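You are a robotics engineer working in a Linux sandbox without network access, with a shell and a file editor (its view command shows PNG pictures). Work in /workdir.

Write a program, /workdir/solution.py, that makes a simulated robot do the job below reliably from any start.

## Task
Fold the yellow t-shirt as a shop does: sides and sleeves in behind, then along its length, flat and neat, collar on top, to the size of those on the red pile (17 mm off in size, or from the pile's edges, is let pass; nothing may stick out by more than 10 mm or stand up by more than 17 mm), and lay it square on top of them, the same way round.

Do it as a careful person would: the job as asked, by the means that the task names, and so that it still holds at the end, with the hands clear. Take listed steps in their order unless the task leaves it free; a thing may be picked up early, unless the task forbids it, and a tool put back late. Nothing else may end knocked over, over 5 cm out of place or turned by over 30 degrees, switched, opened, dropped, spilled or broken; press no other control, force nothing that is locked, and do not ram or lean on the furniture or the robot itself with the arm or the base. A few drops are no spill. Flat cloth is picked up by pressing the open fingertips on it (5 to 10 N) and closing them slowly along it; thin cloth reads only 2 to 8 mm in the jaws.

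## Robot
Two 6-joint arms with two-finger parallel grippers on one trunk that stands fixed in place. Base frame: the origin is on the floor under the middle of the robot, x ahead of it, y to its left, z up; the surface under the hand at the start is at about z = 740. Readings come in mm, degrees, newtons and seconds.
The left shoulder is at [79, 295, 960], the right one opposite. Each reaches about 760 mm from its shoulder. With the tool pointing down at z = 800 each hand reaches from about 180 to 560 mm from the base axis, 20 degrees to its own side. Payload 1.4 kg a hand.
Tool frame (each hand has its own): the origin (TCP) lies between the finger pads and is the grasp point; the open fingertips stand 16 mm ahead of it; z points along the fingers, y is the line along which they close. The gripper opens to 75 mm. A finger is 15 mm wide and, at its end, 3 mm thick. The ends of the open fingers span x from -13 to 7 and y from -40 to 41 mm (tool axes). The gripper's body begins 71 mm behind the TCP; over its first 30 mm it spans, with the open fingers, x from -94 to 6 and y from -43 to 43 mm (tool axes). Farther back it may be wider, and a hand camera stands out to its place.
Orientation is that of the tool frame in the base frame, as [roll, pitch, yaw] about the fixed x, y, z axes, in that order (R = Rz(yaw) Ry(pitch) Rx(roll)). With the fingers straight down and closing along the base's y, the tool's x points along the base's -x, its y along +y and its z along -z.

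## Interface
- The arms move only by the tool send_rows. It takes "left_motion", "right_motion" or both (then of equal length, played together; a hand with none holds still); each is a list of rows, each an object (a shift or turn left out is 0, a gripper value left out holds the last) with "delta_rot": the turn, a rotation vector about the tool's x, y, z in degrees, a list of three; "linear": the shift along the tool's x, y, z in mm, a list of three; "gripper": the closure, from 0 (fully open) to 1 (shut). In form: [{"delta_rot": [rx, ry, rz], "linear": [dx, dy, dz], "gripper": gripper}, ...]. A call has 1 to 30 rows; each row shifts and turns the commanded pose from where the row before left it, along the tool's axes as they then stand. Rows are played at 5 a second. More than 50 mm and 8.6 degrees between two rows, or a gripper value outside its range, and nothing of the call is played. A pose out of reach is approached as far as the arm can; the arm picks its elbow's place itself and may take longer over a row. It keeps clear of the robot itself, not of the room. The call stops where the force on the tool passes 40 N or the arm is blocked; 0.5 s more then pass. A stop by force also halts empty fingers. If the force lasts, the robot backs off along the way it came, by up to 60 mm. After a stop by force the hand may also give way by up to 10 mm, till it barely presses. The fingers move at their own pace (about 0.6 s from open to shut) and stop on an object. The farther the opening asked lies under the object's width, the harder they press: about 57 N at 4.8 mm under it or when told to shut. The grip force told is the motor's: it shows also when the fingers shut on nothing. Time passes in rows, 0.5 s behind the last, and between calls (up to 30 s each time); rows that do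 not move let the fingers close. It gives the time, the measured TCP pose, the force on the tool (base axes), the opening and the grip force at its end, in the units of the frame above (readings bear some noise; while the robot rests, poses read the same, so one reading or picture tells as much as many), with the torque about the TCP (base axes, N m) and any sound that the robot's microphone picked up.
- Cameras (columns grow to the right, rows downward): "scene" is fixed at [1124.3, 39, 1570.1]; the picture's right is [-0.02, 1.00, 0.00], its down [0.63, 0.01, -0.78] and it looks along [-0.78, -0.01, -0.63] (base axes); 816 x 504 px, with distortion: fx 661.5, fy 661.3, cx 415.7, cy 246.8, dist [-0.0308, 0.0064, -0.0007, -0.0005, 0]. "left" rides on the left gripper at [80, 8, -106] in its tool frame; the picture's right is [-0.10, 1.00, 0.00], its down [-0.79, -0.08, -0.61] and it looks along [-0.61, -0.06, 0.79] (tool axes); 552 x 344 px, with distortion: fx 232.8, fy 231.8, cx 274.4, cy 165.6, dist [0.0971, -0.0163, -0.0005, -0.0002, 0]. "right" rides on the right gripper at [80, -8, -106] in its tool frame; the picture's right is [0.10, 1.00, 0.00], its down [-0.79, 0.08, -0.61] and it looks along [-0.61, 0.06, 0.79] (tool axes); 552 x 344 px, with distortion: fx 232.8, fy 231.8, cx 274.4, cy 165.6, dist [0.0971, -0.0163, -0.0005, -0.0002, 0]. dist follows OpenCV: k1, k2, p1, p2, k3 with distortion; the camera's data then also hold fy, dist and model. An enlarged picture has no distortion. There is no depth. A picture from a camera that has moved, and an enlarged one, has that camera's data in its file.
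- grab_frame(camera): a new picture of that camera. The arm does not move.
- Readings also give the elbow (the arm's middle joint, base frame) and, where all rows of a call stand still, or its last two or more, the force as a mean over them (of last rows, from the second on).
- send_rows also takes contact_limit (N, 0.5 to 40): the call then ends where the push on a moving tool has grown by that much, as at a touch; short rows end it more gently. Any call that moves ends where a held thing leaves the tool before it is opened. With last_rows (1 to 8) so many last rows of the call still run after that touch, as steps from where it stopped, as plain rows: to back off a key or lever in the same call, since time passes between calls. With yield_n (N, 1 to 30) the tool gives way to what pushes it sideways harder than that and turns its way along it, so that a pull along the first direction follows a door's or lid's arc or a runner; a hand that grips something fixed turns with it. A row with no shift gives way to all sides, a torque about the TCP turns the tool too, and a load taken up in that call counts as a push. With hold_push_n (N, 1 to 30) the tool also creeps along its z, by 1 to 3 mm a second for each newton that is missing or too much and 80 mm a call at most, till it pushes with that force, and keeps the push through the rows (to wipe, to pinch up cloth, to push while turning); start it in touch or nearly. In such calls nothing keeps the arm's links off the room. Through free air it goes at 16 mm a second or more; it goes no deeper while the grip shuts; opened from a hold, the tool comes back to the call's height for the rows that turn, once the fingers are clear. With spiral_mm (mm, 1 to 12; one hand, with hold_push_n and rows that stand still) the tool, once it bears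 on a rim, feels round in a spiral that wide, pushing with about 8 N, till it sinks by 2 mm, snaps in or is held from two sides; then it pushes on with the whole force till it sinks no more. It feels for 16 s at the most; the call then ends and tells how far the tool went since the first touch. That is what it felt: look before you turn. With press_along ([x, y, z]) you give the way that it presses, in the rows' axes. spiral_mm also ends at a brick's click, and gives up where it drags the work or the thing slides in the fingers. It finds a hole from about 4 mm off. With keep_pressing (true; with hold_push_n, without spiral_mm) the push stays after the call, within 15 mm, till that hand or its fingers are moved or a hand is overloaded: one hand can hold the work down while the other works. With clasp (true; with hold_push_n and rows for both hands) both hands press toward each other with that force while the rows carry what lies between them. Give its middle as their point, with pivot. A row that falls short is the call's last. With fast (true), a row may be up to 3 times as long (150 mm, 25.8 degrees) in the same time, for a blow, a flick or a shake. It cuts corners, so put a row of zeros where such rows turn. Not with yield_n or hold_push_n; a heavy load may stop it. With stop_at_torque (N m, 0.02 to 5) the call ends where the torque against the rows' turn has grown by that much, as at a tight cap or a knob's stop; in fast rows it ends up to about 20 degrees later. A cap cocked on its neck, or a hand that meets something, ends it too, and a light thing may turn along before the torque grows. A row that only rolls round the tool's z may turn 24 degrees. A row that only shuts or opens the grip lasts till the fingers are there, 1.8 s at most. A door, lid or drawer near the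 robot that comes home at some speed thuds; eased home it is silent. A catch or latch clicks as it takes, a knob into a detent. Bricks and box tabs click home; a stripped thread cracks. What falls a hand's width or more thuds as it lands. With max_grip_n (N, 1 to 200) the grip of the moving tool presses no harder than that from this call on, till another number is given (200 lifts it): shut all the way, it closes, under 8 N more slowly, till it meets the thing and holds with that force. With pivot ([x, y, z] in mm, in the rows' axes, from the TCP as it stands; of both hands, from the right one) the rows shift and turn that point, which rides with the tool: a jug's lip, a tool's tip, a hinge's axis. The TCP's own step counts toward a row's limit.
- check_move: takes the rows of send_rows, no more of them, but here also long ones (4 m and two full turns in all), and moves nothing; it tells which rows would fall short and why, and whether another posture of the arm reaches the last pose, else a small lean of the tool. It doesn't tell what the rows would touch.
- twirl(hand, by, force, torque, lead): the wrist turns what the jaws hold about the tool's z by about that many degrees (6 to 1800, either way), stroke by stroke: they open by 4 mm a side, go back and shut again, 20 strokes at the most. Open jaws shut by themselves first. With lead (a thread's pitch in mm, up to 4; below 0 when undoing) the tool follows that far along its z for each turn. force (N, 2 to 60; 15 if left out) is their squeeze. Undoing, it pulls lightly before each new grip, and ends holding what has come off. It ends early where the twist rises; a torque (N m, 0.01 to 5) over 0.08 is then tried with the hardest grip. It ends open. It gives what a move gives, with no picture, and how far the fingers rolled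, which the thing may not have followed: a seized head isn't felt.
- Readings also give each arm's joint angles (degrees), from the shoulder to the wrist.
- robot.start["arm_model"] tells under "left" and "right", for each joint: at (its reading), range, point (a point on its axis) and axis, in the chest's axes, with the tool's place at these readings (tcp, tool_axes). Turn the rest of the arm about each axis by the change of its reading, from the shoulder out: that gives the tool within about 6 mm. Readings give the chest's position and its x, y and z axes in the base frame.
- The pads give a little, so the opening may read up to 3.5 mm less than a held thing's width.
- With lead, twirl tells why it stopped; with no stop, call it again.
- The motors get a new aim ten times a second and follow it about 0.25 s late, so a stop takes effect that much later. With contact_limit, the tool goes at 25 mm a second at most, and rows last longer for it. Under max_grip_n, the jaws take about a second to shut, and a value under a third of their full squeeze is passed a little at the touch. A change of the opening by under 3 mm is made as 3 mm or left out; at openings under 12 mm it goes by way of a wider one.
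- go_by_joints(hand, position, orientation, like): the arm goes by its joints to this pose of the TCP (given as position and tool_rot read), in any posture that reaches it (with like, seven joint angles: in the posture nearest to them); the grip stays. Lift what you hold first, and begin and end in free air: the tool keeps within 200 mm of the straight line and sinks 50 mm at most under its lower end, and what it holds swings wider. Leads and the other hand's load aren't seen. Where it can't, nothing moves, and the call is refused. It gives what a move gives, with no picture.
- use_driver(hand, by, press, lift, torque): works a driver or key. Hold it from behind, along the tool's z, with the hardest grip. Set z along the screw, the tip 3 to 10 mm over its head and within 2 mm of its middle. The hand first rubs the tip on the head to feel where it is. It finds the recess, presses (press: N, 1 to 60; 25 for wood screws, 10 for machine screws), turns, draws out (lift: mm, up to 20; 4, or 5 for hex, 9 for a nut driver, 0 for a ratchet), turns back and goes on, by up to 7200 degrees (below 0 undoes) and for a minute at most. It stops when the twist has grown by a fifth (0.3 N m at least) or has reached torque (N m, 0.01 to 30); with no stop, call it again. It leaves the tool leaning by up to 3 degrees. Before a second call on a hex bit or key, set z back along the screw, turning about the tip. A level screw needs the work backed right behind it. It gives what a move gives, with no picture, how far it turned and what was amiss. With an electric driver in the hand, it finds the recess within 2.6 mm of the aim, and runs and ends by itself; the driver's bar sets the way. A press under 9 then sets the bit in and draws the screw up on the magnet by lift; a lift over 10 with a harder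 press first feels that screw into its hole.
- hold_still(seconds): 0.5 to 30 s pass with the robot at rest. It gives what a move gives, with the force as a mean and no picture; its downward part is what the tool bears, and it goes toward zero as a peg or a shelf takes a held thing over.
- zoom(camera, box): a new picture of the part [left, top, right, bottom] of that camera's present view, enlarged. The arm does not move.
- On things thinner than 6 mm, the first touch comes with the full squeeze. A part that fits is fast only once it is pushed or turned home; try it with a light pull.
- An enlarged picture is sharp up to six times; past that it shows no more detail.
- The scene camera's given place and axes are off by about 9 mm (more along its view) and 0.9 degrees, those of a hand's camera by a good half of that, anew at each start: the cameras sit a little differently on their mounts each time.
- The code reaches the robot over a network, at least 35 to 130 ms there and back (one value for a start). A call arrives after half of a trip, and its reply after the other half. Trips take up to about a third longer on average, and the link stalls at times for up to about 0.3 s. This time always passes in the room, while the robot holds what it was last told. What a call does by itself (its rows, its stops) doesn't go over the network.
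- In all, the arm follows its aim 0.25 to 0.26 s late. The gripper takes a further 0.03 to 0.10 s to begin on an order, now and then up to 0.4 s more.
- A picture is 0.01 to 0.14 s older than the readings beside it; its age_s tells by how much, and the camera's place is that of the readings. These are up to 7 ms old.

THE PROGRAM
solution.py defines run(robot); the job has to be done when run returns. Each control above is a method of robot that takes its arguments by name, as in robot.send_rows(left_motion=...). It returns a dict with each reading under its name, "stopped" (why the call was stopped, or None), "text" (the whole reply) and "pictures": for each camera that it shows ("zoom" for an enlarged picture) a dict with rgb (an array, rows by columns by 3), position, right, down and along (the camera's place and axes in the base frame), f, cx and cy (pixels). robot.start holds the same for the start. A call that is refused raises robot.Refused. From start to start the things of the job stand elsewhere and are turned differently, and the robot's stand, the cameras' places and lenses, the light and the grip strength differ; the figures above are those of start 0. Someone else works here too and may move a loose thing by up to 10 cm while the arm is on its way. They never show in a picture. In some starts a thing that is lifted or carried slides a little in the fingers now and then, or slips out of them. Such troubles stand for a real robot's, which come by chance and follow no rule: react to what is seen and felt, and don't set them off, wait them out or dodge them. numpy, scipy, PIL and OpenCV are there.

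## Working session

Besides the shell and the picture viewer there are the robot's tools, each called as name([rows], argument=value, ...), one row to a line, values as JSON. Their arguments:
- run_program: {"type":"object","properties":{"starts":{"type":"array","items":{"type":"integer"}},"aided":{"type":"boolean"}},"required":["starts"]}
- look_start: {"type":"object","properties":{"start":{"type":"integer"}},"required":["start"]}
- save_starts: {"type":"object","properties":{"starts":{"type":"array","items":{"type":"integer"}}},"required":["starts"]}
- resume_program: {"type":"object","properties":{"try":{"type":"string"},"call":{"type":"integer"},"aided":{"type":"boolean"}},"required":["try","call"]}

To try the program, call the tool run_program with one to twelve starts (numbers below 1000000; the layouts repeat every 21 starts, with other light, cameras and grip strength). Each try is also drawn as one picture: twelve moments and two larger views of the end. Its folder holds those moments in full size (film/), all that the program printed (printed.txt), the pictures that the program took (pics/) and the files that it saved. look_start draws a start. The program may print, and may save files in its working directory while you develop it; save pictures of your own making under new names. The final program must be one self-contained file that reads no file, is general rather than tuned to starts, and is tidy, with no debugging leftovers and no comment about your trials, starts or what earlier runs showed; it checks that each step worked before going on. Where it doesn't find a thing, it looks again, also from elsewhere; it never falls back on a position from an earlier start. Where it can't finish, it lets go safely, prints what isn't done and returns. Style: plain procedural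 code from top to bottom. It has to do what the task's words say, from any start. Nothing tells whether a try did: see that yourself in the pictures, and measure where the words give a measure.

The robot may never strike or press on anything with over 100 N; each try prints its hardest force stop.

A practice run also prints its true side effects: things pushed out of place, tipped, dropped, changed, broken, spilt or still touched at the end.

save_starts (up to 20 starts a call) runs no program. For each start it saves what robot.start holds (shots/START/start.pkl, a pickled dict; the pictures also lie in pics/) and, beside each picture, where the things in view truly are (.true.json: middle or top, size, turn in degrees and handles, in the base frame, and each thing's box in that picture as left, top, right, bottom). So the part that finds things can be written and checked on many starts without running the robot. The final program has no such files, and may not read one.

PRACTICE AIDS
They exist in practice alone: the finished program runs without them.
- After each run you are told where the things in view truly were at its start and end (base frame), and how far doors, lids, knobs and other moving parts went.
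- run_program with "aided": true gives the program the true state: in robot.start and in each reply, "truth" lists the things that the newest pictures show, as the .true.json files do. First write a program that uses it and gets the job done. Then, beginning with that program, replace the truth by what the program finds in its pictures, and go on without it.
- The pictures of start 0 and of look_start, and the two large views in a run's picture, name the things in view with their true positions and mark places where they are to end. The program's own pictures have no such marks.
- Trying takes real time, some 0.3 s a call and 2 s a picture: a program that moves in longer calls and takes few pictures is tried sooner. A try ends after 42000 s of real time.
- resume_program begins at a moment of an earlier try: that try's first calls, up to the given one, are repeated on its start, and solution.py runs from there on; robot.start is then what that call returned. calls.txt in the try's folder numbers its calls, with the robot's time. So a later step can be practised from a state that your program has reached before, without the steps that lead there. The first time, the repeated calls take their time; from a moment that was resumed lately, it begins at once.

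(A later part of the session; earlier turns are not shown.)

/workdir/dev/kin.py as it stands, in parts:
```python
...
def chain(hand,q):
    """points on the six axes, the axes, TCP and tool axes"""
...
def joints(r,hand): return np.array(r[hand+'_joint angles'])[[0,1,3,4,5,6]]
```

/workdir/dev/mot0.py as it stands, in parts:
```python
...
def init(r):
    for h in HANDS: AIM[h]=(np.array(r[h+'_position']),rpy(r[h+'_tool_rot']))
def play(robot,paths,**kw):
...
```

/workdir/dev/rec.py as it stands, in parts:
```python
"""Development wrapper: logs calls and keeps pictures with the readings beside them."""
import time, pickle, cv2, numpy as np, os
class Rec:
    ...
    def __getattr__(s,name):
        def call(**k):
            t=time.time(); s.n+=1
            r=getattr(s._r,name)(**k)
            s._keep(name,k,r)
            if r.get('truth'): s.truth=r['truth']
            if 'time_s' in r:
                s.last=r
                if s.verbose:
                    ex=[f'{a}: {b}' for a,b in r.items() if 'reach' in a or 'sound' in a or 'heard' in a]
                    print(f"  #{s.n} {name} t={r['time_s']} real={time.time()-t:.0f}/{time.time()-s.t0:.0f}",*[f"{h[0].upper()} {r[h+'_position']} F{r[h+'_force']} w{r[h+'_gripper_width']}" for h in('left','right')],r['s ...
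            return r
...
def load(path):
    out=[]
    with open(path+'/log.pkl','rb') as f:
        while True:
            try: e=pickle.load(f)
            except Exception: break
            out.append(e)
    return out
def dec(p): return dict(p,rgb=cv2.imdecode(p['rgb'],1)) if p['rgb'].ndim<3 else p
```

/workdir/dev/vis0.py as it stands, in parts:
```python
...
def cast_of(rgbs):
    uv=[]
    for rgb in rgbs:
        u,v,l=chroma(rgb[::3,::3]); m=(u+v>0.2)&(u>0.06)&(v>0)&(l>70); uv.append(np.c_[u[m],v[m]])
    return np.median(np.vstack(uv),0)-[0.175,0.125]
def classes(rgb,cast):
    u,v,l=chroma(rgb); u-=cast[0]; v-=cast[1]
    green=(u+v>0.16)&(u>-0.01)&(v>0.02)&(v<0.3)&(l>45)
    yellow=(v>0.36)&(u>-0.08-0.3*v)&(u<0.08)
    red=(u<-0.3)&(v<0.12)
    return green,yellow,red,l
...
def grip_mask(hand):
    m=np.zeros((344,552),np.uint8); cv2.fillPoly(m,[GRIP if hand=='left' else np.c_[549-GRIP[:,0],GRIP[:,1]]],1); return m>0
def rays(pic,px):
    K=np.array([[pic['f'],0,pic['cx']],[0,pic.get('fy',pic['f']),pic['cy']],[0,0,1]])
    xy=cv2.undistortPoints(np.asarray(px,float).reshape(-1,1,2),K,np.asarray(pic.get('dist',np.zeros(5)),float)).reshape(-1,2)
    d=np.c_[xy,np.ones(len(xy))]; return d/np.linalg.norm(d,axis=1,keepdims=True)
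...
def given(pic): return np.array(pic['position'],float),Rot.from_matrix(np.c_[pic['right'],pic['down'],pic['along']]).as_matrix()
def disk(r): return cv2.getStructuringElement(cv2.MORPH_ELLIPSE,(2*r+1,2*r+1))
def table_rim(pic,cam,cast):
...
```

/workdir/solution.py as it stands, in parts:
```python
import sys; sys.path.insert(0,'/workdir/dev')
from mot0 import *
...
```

View /workdir/view/a.png

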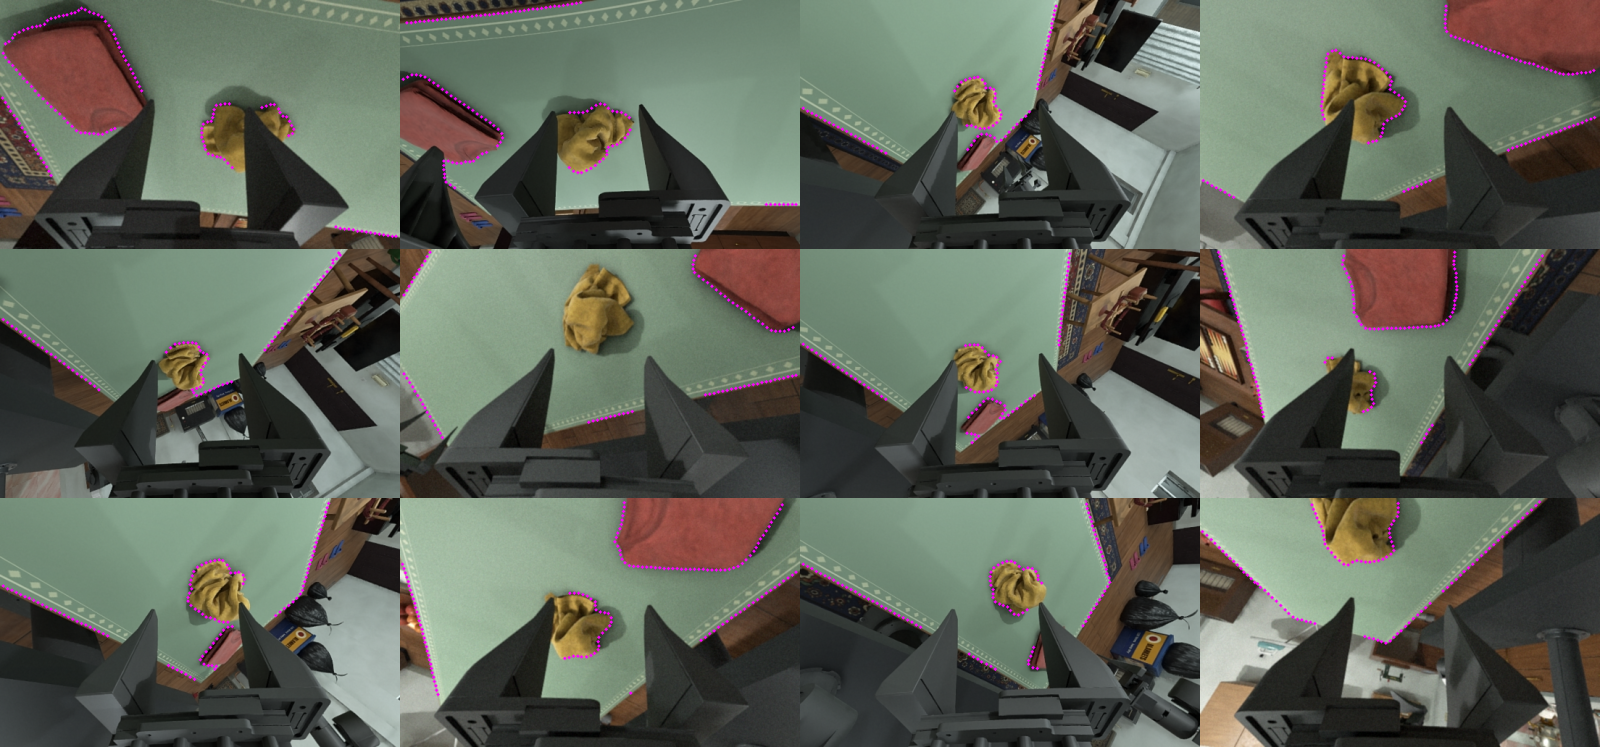

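View /workdir/view/b.png

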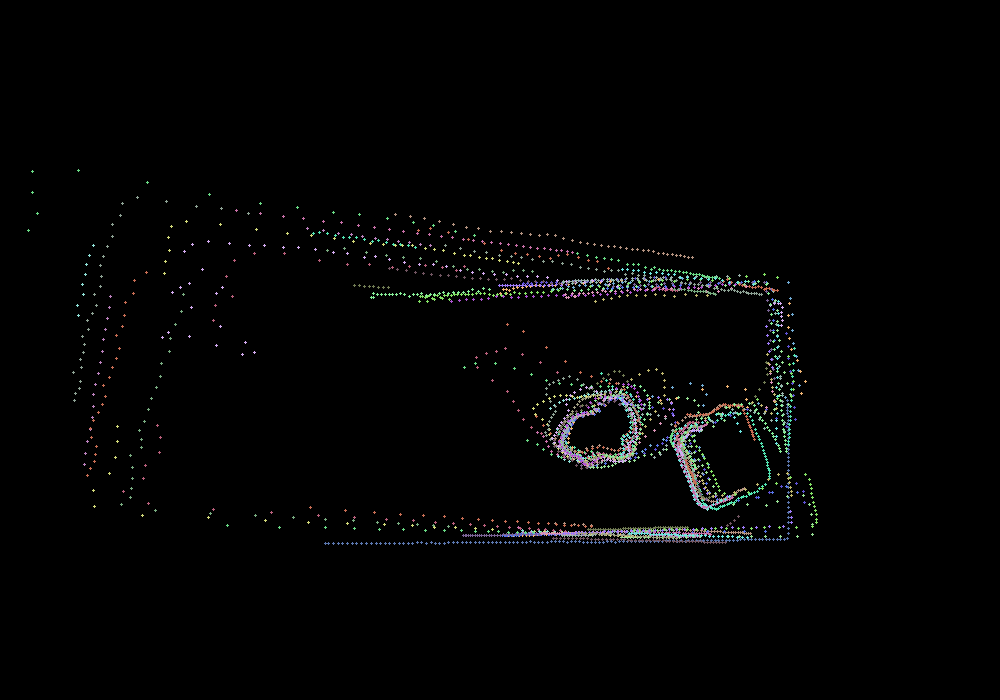

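```bash
cd /workdir; cat > dev/cal0.py <<'EOF'
import sys; sys.path.insert(0,'/workdir/dev')
from rec import *; from sheet import *; from vis0 import *
from scipy.optimize import least_squares
np.set_printoptions(precision=2,suppress=True,linewidth=200)
def rim2(pic,cam,cast):
    px=table_rim(pic,cam,cast)
    g,y,r,l=classes(pic['rgb'],cast)
    if len(px)<5: return np.zeros((0,2))
    d=rays(pic,px); xy=(d[:,:2]/d[:,2:]*pic['f']).astype(np.float32)
    gy,gx=np.nonzero(cv2.erode(g.astype('u1'),disk(8))[::4,::4]); e=rays(pic,np.c_[gx,gy]*4)
    hull=cv2.convexHull(np.vstack([xy,(e[:,:2]/e[:,2:]*pic['f']).astype(np.float32)]))
    keep=np.array([cv2.pointPolygonTest(hull,(float(a),float(b)),True)<4 for a,b in xy])
    return px[keep]
def torques(hand,q):
    P,ax,tcp,R=chain(hand,q)
    M=[(1,1.4,(P[1]+P[2])/2),(2,0.95,(P[2]+P[3])/2),(3,0.46,(P[3]+P[4])/2+0.3*(P[4]-P[3])),(4,0.38,P[4]),(5,0.7,P[4]+R@[5,0,80])]
    return np.array([sum(ax[j]@np.cross((c-P[j])/1000,[0,0,-9.81*m]) for k,m,c in M if k>=j) for j in range(6)])
MOUNT={h:(np.array([80,8*SIDE[h],-106.]),None) for h in HANDS}
def cam_pose(hand,q,tau,x,mount,dq=0):
    qq=q+x[:6]+x[6:12]*tau+x[12:18]*np.tanh(tau/0.05)+dq
    p,R=fk(hand,qq)
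    return p+R@(mount[0]+x[18:21]),R@mount[1]@Rot.from_rotvec(x[21:24],degrees=True).as_matrix(),p,R
def edges(t):
    a=np.radians(t[0]); u=np.array([np.cos(a),np.sin(a),0]); v=np.array([-np.sin(a),np.cos(a),0]); z=np.array([0,0,t[5]])
    return [(u*t[1]+z,v),(u*(t[1]+t[2])+z,-v),(v*t[3]+z,-u),(v*(t[3]+t[4])+z,u)]
def main(run,verbose=True):
    L=load('/workdir/runs/'+run); V=[]
    for n,name,k,d in L:
        if 'time_s' in d: last=d
        if n<43 or n>60:
            for c,p in d['pictures'].items(): V.append(dict(n=n,cam=c,pic=dec(p),r=last))
    cast={c:cast_of([v['pic']['rgb'] for v in V if v['cam']==c]) for c in ('left','right','scene')}
    mount={}
    for h in HANDS:
        ms=[(rpy(v['r'][h+'_tool_rot']).T@(v['pic']['position']-v['r'][h+'_position']),rpy(v['r'][h+'_tool_rot']).T@given(v['pic'])[1]) for v in V if v['cam']==h]
        mount[h]=(np.mean([m[0] for m in ms],0),Rot.from_matrix([m[1] for m in ms]).mean().as_matrix())
        print(h,'mount',mount[h][0],np.std([m[0] for m in ms],0),np.std([Rot.from_matrix(mount[h][1].T@m[1]).as_rotvec(degrees=True) for m in ms],0),ms[0][0],Rot.from_matrix(mount[h][1]).as_rotvec(degrees=True))
        mount[h]=ms[0]
    sift=cv2.SIFT_create(1200,contrastThreshold=0.02)
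    for v in V:
        v['px']=rim2(v['pic'],v['cam'],cast[v['cam']]); v['d']=rays(v['pic'],v['px']) if len(v['px']) else np.zeros((0,3))
        if v['cam']!='scene':
            h=v['cam']; C,A=given(v['pic']); R=A@mount[h][1].T
            v['q']=ik(h,C-R@mount[h][0],R)[0]; v['tau']=torques(h,v['q'])
            g,y,r,l=classes(v['pic']['rgb'],cast[h])
            kp,v['des']=sift.detectAndCompute(cv2.cvtColor(v['pic']['rgb'],cv2.COLOR_RGB2GRAY),(~grip_mask(h)&~g&~(y&(v['n']>43))).astype('u1'))
            v['kp']=rays(v['pic'],[k.pt for k in kp]) if kp else np.zeros((0,3))
    M=[]; bf=cv2.BFMatcher()
    for i,a in enumerate(V):
        for j,b in enumerate(V[:i]):
            if 'kp' in a and 'kp' in b and len(a['kp'])>5 and len(b['kp'])>5:
                m=[(x.queryIdx,x.trainIdx) for x,y in bf.knnMatch(a['des'],b['des'],k=2) if x.distance<0.65*y.distance]
                if len(m)>=8: m=np.array(m)[:30]; M.append((i,j,a['kp'][m[:,0]],b['kp'][m[:,1]]))
    print('pairs',len(M),sum(len(m[2]) for m in M))
    W=[]
    for v in V:
        C,A=given(v['pic']); d=v['d']@A.T; W.append((C+d*((740-C[2])/d[:,2:]))[d[:,2]<-0.3,:2])
    W=np.vstack(W); best=None
    for a in range(-70,71):
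        s=W@[np.cos(np.radians(a)),np.sin(np.radians(a))]; hh=ndi.gaussian_filter1d(np.histogram(s,100,(0,500))[0].astype(float),2)
        if best is None or hh.max()>best[0]: best=(hh.max(),a,hh.argmax()*5+2.5)
    a=best[1]; s=W@[-np.sin(np.radians(a)),np.cos(np.radians(a))]; s0=W@[np.cos(np.radians(a)),np.sin(np.radians(a))]-best[2]
    t0=np.array([a,best[2],740,np.median(s[(s0>80)&(s0<600)&(s<0)]),1700,740])
    sig=np.r_[[1,1,1,2,2,2],[0.001,.1,.1,.5,.5,.5],[0.001,.3,.3,.3,.3,.3],[3,3,3],[.4,.4,.4]]
    S=np.r_[sig,sig,[6,6,6,.6,.6,.6],[10,100,100,100,300,2],[1]]; X0=np.r_[np.zeros(54),t0,0]
    def poses(X):
        out=[]
        for v in V:
            if v['cam']=='scene':
                C,A=given(v['pic']); out.append((C+X[48:51],A@Rot.from_rotvec(X[51:54],degrees=True).as_matrix()))
            else: out.append(cam_pose(v['cam'],v['q'],v['tau'],X[:24] if v['cam']=='left' else X[24:48],mount[v['cam']]))
        return out
    def res(X,split=False):
        Ps=poses(X); E=edges(X[54:60]); R=[]
        for v,P in zip(V,Ps):
            N=np.array([np.cross(p-P[0],u) for p,u in E]); N/=np.linalg.norm(N,axis=1,keepdims=True)
            r=v['d']@(P[1].T@N.T)*v['pic']['f']+X[60]; R.append(r[np.arange(len(r)),np.abs(r).argmin(1)])
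        Q=[]
        for i,j,a,b in M:
            t=Ps[i][0]-Ps[j][0]; a=a@Ps[i][1].T; b=b@Ps[j][1].T; n=np.cross(t,a); n2=np.cross(t,b)
            Q.append((n*b).sum(1)/np.sqrt((n*n).sum(1)+(n2*n2).sum(1))*233)
        if split: return R,Q
        return np.concatenate(R+Q)
    X=X0.copy()
    for c in (15,10,6,4,2,1.5,1,1,1):
        r=res(X); J=np.stack([(res(X+np.eye(len(X))[k]*S[k]*1e-4)-r)/1e-4 for k in range(len(X))],1)
        w=1/(1+(r/c)**2)**2/max(c,1)**2; w[np.abs(J).max(1)>1000]=0
        Hh=J.T@(J*w[:,None])+np.eye(len(X))
        X-=S*np.linalg.solve(Hh,J.T@(w*r)+(X-X0)/S)
    R,Q=res(X,True); sd=S*np.sqrt(np.diag(np.linalg.inv(Hh)))
    print('med res edges',np.median(np.abs(np.concatenate(R))),'epi',np.median(np.abs(np.concatenate(Q))))
    for k,h in enumerate(HANDS):
        x=X[24*k:24*k+24]; print(h,'off',x[:6],'sag',x[6:12],'play',x[12:18],'mount',x[18:])
    print('sd',sd[:24]); print('scene',X[48:54],'table',X[54:],sd[54:])
    if verbose:
      for v,P,r in zip(V,poses(X),R):
        if v['cam']!='scene':
            p,Rr=fk(v['cam'],v['q']); print(v['n'],v['cam'],v['q'].round(),'tcp err',P[2]-p,Rot.from_matrix(P[3]@Rr.T).as_rotvec(degrees=True),'res %.2f'%np.median(np.abs(r)),len(r))
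    pickle.dump((V,poses(X),X,cast,L[0][3]['truth'],mount),open(f'/tmp/cal_{run}.pkl','wb'))
if __name__=='__main__':
    for i,r in enumerate(sys.argv[1:]): main(r,i==0)
EOF
time python3 dev/cal0.py 005_start30 005_start2 005_start0 005_start33
```

```text
left mount [  79.14    7.66 -106.76] [0.5  0.56 0.31] [0.06 0.07 0.04] [  79.8     7.32 -107.  ] [-28.39 -31.38  91.78]
right mount [  79.41   -7.87 -106.75] [0.4  0.54 0.44] [0.08 0.07 0.1 ] [  79.21   -7.79 -106.63] [-30.54 -27.73  81.18]
pairs 155 2659
med res edges 0.26437728886894396 epi 0.5039165114437302
left off [ 0.73 -0.1  -0.98 -1.39 -0.09 -1.71] sag [ 0.    0.04  0.1   0.17 -0.14  0.05] play [ 0.    0.36 -0.09 -0.06  0.11  0.33] mount [ 9.79  2.25 -3.66 -0.28 -0.09 -0.06]
right off [-0.25  0.26  0.29 -0.37  1.59 -4.1 ] sag [ 0.    0.04 -0.02  0.33  0.07  0.03] play [ 0.    0.02  0.03  0.02 -0.04  0.22] mount [ 0.36 -2.24  4.16 -0.32  0.49  0.28]
sd [0.1  0.14 0.45 0.18 0.03 0.38 0.   0.01 0.04 0.06 0.16 0.5  0.   0.02 0.29 0.06 0.03 0.09 0.44 0.91 0.71 0.04 0.23 0.3 ]
scene [ 1.59 -4.74  0.21 -0.91  0.03  0.64] table [  -0.68  207.33  776.77 -565.48 1733.67  738.18   -0.07] [0.08 0.55 1.75 1.41 4.8  0.81 0.2 ]
0 right [27.  9. 94. 77. 90. 27.] tcp err [ 3.58 -7.89 -4.06] [-1.61 -0.34  3.84] res 0.43 35
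0 left [44. 16. 85. 78. 90. 44.] tcp err [ 2.72 -7.15 -1.37] [-0.97 -0.97 -2.44] res 0.13 55
2 left [ -27.  -27.  127.   47.   52. -109.] tcp err [ 7.01 -1.09  5.57] [ 1.66 -1.86 -1.76] res 0.16 50
3 right [  15.   16.   93.   55.   83. -104.] tcp err [ 3.72 -4.84 -3.73] [-2.55 -0.45  3.22] res 0.08 38
5 left [ -28.   10.   95.   65.   56. -108.] tcp err [ 9.76 -0.69  1.35] [ 1.28 -1.95 -2.06] res 0.27 58
6 right [  36.   -7.   99.   57.   97. -104.] tcp err [ 4.8  -3.01 -1.21] [-3.47 -1.05  2.36] res 0.24 62
8 left [ -13.    6.   71.   76.   71. -106.] tcp err [ 8.99 -3.46  3.51] [ 1.1  -1.67 -2.06] res 0.18 54
9 right [ -2. -28. 118.  66.  91. -98.] tcp err [ 2.17 -5.29 -0.11] [-3.07  0.68  2.8 ] res 0.12 71
11 left [  -2.  -17.  125.   46.   68. -105.] tcp err [ 7.75 -4.11  4.58] [ 0.75 -1.98 -2.04] res 0.18 62
12 right [  7.  25.  68.  75.  87. -98.] tcp err [ 4.15 -5.58 -4.1 ] [-2.42  0.15  3.4 ] res 0.09 55
14 left [  20.  -37.  111.   69.   94. -105.] tcp err [ 5.19 -5.92  6.42] [ 0.33 -1.62 -2.06] res 0.41 65
15 right [  6.   9.  86.  77.  57. -90.] tcp err [ 5.03 -5.46 -5.07] [-1.84 -1.88  2.94] res 0.72 71
17 left [ 14.  34.  58.  73.  81. -78.] tcp err [ 7.38 -7.96 -0.69] [ 0.03 -1.57 -2.31] res 0.71 59
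18 right [ -4.   7. 108.  38.  64. -58.] tcp err [ 1.98 -7.85 -5.04] [-3.12 -0.85  2.33] res 0.17 65
20 left [  0. -14. 127.  18.  44. -75.] tcp err [ 4.96 -4.54  4.93] [ 0.82 -2.42 -1.45] res 0.54 24
21 right [ -9.  27.  90.  78.  46. -52.] tcp err [ 1.34 -7.02 -8.83] [-1.18 -2.37  3.07] res 0.35 56
23 left [ 28.   5.  76.  63.  99. -61.] tcp err [ 5.26 -8.42  2.88] [ 0.19 -1.28 -2.11] res 0.16 50
24 right [-16.  -2. 115.  59.  61. -38.] tcp err [ 0.28 -8.06 -5.42] [-2.41 -0.91  3.13] res 0.48 79
26 left [ 26. -17. 123.  44.  85. -56.] tcp err [ 5.94 -6.68  3.78] [ 0.01 -1.71 -2.15] res 0.22 67
27 right [  2.   3.  96.  70.  51. -15.] tcp err [ 3.09 -7.4  -7.64] [-2.04 -2.15  2.73] res 0.45 63
29 left [-21.  -8.  95.  74.  58. -51.] tcp err [8.56 0.06 1.94] [ 1.26 -2.07 -2.12] res 0.30 88
30 right [17. -8. 98. 53. 83. -8.] tcp err [ 3.89 -8.34 -4.19] [-3.59 -0.9   2.07] res 0.21 83
32 left [  8.  30.  63.  85.  80. -45.] tcp err [ 8.66 -5.2  -2.16] [-0.14 -1.66 -2.43] res 0.21 66
33 right [11. -1. 95. 56. 56. 33.] tcp err [ 3.34 -6.72 -8.68] [-2.7  -2.23  2.04] res 0.47 53
35 left [  4.   3. 111.  57.  51.   9.] tcp err [ 5.83 -2.91 -0.92] [ 0.01 -2.63 -2.16] res 0.77 29
36 right [  2.  12. 100.  69.  54.  88.] tcp err [-1.78 -4.68 -7.66] [-1.4  -2.04  3.12] res 0.09 34
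38 left [14. -2. 82. 75. 81. 11.] tcp err [ 6.22 -4.29  1.61] [ 0.29 -1.83 -2.3 ] res 0.31 79
39 right [  7. -12.  89.  71.  50.  91.] tcp err [ 2.06 -3.88 -8.05] [-2.76 -2.39  1.72] res 0.28 75
41 left [  6. -26. 124.  37.  62.  74.] tcp err [ 2.28 -3.61  3.13] [ 0.91 -2.34 -1.9 ] res 0.43 40
42 right [ -2. -28.  83.  83.  76. 101.] tcp err [ 0.64 -4.66 -6.13] [-3.89 -0.22  1.75] res 0.10 71
62 left [ 12. -44. 125.  63.  83.  21.] tcp err [ 4.13 -1.98  6.3 ] [ 0.49 -2.66 -2.14] res 0.31 77
63 right [ 61. -19.  89.  87. 112.  91.] tcp err [ 4.17 -4.7  -2.98] [-3.28 -1.54  2.66] res 0.35 81
68 left [ 13. -43. 124.  63.  83.  56.] tcp err [ 2.65 -2.32  6.36] [ 0.47 -2.67 -2.18] res 0.55 58
69 right [ 60. -19.  88.  88. 112. 118.] tcp err [ 3.24 -3.63 -3.46] [-3.31 -1.51  2.67] res 0.29 88
71 left [ 39. -36. 138.  60.  81.  14.] tcp err [ 4.92 -4.94  2.36] [-0.75 -1.78 -2.38] res 16.29 96
72 right [ 68. -11. 104.  67.  87.  54.] tcp err [ 6.6 -4.1 -5. ] [-1.44 -2.54  3.09] res 3.42 59
left mount [  79.32    8.   -106.84] [0.49 0.54 0.35] [0.07 0.05 0.05] [  78.93    7.87 -106.95] [-28.45 -31.33  91.81]
right mount [  79.4    -7.76 -106.39] [0.4  0.37 0.31] [0.06 0.08 0.09] [  79.47   -7.5  -106.7 ] [-30.57 -27.73  81.11]
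pairs 122 1854
med res edges 0.18988909472229837 epi 0.5859153821343213
left off [ 0.37  0.49 -0.04  0.7  -1.25 -0.97] sag [ 0.   -0.01  0.03  0.29 -0.59  0.06] play [ 0.    0.04 -0.    0.08 -0.    0.38] mount [ 3.06  0.3  -5.6  -0.01 -0.18 -0.1 ]
right off [-1.01  0.26  0.26  1.78 -0.88 -3.21] sag [ 0.    0.09 -0.05  0.52  0.16 -0.01] play [ 0.    0.02  0.02 -0.    0.09 -0.1 ] mount [ 1.36  3.46  2.65 -0.29 -0.06 -0.38]
sd [0.1  0.34 0.43 0.18 0.04 0.38 0.   0.01 0.03 0.06 0.19 0.5  0.   0.29 0.29 0.03 0.04 0.1  0.33 0.85 0.63 0.04 0.23 0.3 ]
scene [-5.16  1.76  2.75  0.61  0.58 -0.39] table [  -0.57  195.11  779.5  -413.61 1737.76  737.58   -0.31] [0.09 0.53 1.88 1.04 4.91 0.8  0.19]
left mount [  79.53    7.7  -106.95] [0.31 0.29 0.29] [0.06 0.06 0.04] [  80.01    7.93 -106.77] [-28.41 -31.39  91.76]
right mount [  79.57   -7.73 -106.64] [0.41 0.4  0.2 ] [0.06 0.08 0.09] [  79.46   -8.13 -106.34] [-30.53 -27.71  81.19]
pairs 163 2790
med res edges 0.31252659568886587 epi 0.6141053072993558
left off [ 1.49 -0.31  0.2  -0.45  0.11 -0.84] sag [ 0.    0.07  0.09  0.46 -0.6   0.09] play [ 0.   -0.03  0.02 -0.03  0.08  0.59] mount [ 3.65 -0.01 -1.04 -0.1  -0.52 -0.35]
right off [-1.53 -0.83  0.76  3.93 -0.33 -5.54] sag [ 0.    0.08  0.06  0.2  -0.72  0.02] play [ 0.   -0.07  0.07  0.23  0.3   0.09] mount [ 8.6  -2.9   2.75 -0.18 -0.02 -0.18]
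sd [0.14 0.33 0.41 0.19 0.04 0.38 0.   0.01 0.03 0.07 0.19 0.5  0.   0.29 0.29 0.03 0.03 0.1  0.53 0.88 0.91 0.05 0.23 0.3 ]
scene [-6.2  -4.07  6.21 -0.32  0.26  1.92] table [  43.92  143.39  783.98 -754.44 1749.5   737.69    0.01] [0.14 0.63 1.79 1.33 7.04 0.92 0.17]
left mount [  79.25    7.8  -106.65] [0.54 0.71 0.5 ] [0.04 0.07 0.06] [  79.42    7.3  -107.04] [-28.48 -31.36  91.72]
right mount [  79.46   -7.87 -106.55] [0.31 0.3  0.35] [0.05 0.06 0.07] [  79.44   -7.79 -106.45] [-30.56 -27.72  81.04]
pairs 160 2637
med res edges 0.2804967109808938 epi 0.4587409606746447
left off [ 1.09 -0.34 -0.65  0.62 -0.87  1.6 ] sag [0.   0.05 0.12 0.28 0.36 0.03] play [ 0.    0.35 -0.06 -0.02  0.05  0.23] mount [ 2.46  4.25  1.38  0.76  0.09 -0.21]
right off [-1.09  0.79 -0.5   4.79  1.88 -1.65] sag [ 0.   -0.01  0.11  0.36 -0.82 -0.01] play [ 0.    0.07 -0.05 -0.15  0.28 -0.08] mount [ 1.36  0.75 -3.3  -0.25  0.26  0.08]
sd [0.09 0.15 0.38 0.14 0.03 0.38 0.   0.01 0.03 0.05 0.19 0.5  0.   0.03 0.29 0.03 0.04 0.08 0.4  0.86 0.57 0.03 0.23 0.3 ]
scene [ -4.78 -12.51   8.67   0.     0.33   1.15] table [  -1.52  192.81  780.22 -566.16 1737.63  741.14   -0.76] [0.08 0.53 1.49 1.02 4.15 0.74 0.16]
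real	0m50.980s
user	0m50.516s
sys	0m2.144s
```

```bash
cd /workdir; cat > /tmp/t.py <<'EOF'
import sys; sys.path.insert(0,'/workdir/dev')
from cal0 import *
NOM={'left':[(211,148),(337,139)],'right':[(210,139),(337,148)]}
T={h:[[],[]] for h in HANDS}; MM={h:[] for h in HANDS}
for s in range(40):
    d=pickle.load(open(f'/workdir/shots/{s}/start.pkl','rb'))
    for h in HANDS:
        p=d['pictures'][h]; g,y,r,l=classes(p['rgb'],cast_of([p['rgb']]))
        R=rpy(d[h+'_tool_rot']); MM[h].append(np.r_[R.T@(p['position']-d[h+'_position']),Rot.from_matrix(R.T@given(p)[1]).as_rotvec(degrees=True)])
        for k,(x0,y0) in enumerate(NOM[h]):
            w=np.s_[y0-22:y0+22,x0-22:x0+22]
            if g[w].mean()<0.6 or (y|r)[w].any(): continue
            dark=l[w]<0.7*np.median(l[w][g[w]]); ys,xs=np.nonzero(dark)
            if len(ys)==0 or ys.min()==0: continue
            T[h][k].append((x0-22+xs[:6].mean(),y0-22+ys[:6].mean()))
for h in HANDS:
    m=np.mean(MM[h],0); print(h,'mount',m)
    for k in (0,1):
        t=np.array(T[h][k]); d=rays(p,[t.mean(0)])[0]@Rot.from_rotvec(m[3:],degrees=True).as_matrix().T
        print(len(t),t.mean(0),t.std(0),m[:3]+d*(16-m[2])/d[2])
d=pickle.load(open(f'/workdir/shots/0/start.pkl','rb')); p=d['pictures']['scene']
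V,Ps,X,*_=pickle.load(open('/tmp/cal_005_start0.pkl','rb')); C,A=Ps[0]
for px in [(168,211),(645,211),(200,143),(618,143)]:
    r=rays(p,[px])[0]@A.T; print(px,C+r*(893-C[2])/r[2])
for px in [(175,238),(640,238)]:
    r=rays(p,[px])[0]@A.T; print(px,[C+r*(x-C[0])/r[0] for x in (160,170,180)])
# stiffness
D=[]
for run in ('005_start0','005_start2'):
    L=load('/workdir/runs/'+run); aim={h:(np.array(L[0][3][h+'_position']),rpy(L[0][3][h+'_tool_rot'])) for h in HANDS}
    for n,name,k,d in L:
        if name=='send_rows' and n<58:
            for h in HANDS:
                p,R=aim[h]
                for row in k[h+'_motion']: p=p+R@row['linear']; R=R@Rot.from_rotvec(row['delta_rot'],degrees=True).as_matrix()
                aim[h]=(p,R); q=joints(d,h); P,ax,tcp,_=chain(h,q)
                tau=(ax*(np.cross((tcp-P)/1000,d[h+'_force'])+d[h+'_ft_torque'])).sum(1)
                D.append((np.radians(q-ik(h,p,R)[0]),tau))
                if n>43: print(n,h,np.degrees(D[-1][0]),tau)
D=np.array(D); print('K',(D[:,1]**2).sum(0)/(D[:,0]*D[:,1]).sum(0),(D[:,1]*D[:,0]).sum(0)/(D[:,0]**2).sum(0))
EOF
python3 /tmp/t.py
```

```text
left mount [  79.44    7.82 -106.81  -28.45  -31.37   91.76]
7 [209.05 143.21] [6.71 3.51] [  6.14 -39.78  16.  ]
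25 [338.29 136.04] [7.2  4.46] [ 3.56 39.09 16.  ]
right mount [  79.45   -7.73 -106.49  -30.58  -27.73   81.09]
4 [203.67 133.88] [8.85 5.58] [  4.82 -42.78  16.  ]
8 [336.08 147.85] [5.13 5.2 ] [ 2.8  38.46 16.  ]
(168, 211) [ 169.28 -414.88  893.  ]
(645, 211) [201.13 421.66 893.  ]
(200, 143) [ -66.59 -415.94  893.  ]
(618, 143) [-27.79 430.71 893.  ]
(175, 238) [array([ 160.  , -422.4 ,  824.37]), array([ 170.  , -417.63,  832.22]), array([ 180.  , -412.85,  840.07])]
(640, 238) [array([160.  , 441.93, 799.86]), array([170.  , 437.68, 807.97]), array([180.  , 433.43, 816.07])]
44 left [-0.31 -0.28 -0.5   0.28 -0.4  -0.07] [ 0.21 -0.29  0.19  0.34 -0.22 -0.01]
44 right [ 0.01  0.58 -0.13  1.45 -0.22  0.21] [ 0.28  1.26  2.04  1.94 -0.15  0.06]
47 left [-0.11 -2.48 -0.72  1.9  -0.8   0.03] [-0.18 -3.01 -1.08  0.34 -0.42  0.01]
47 right [ 0.02 -2.68  0.76  2.22 -0.22  0.21] [ 0.3  -3.11 -1.47  0.15 -0.21  0.  ]
50 left [-0.01 -1.98 -1.02 -0.7  -1.5   0.03] [-0.32 -2.65 -1.95 -0.44 -0.22  0.11]
50 right [ 0.12 -2.88  1.16  1.02 -1.02  0.21] [ 0.22 -3.33 -2.02 -0.44 -0.16  0.07]
54 left [ 1.81  0.33  0.04  0.73 -4.2   2.  ] [ 2.75  1.77  2.33  1.66 -0.95  0.39]
54 right [ 2.    0.94 -0.31 -0.93 -4.2   0.4 ] [ 3.48  0.39 -0.08 -0.36 -1.08  0.16]
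44 left [-0.23 -0.16 -0.05  0.01 -0.2  -0.27] [ 0.07 -0.25  0.11  0.29 -0.1   0.04]
44 right [ 0.14 -0.98  1.35 -1.18 -0.36  0.18] [ 0.12  0.69  1.5   1.54 -0.06 -0.07]
47 left [-0.33 -1.92 -0.8   2.02 -2.   -0.47] [-0.39 -2.29 -0.84  0.37 -0.31 -0.03]
47 right [ 0.23 -2.6   0.8   0.79 -0.46  0.07] [-0.3  -2.03 -0.27  0.97 -0.08 -0.09]
50 left [-0.23 -1.52 -1.1   1.52 -2.1   0.03] [ 0.2  -2.16 -0.83  0.4  -0.41  0.04]
50 right [ 0.23 -2.5   0.7  -0.01 -1.76  0.17] [ 0.23 -3.16 -1.87 -0.38 -0.31  0.06]
54 left [ 2.21  0.43  0.94 -0.57 -5.5   2.4 ] [ 2.78  1.14  1.53  1.06 -0.89  0.34]
54 right [ 2.3   0.34  1.39 -1.63 -5.1   1.6 ] [ 2.99  1.82  1.76  1.14 -0.91  0.3 ]
K [ 111.39  116.58  171.3  -127.93   16.44   36.49] [55.29 24.31 14.53 -3.84 10.39  6.41]
```

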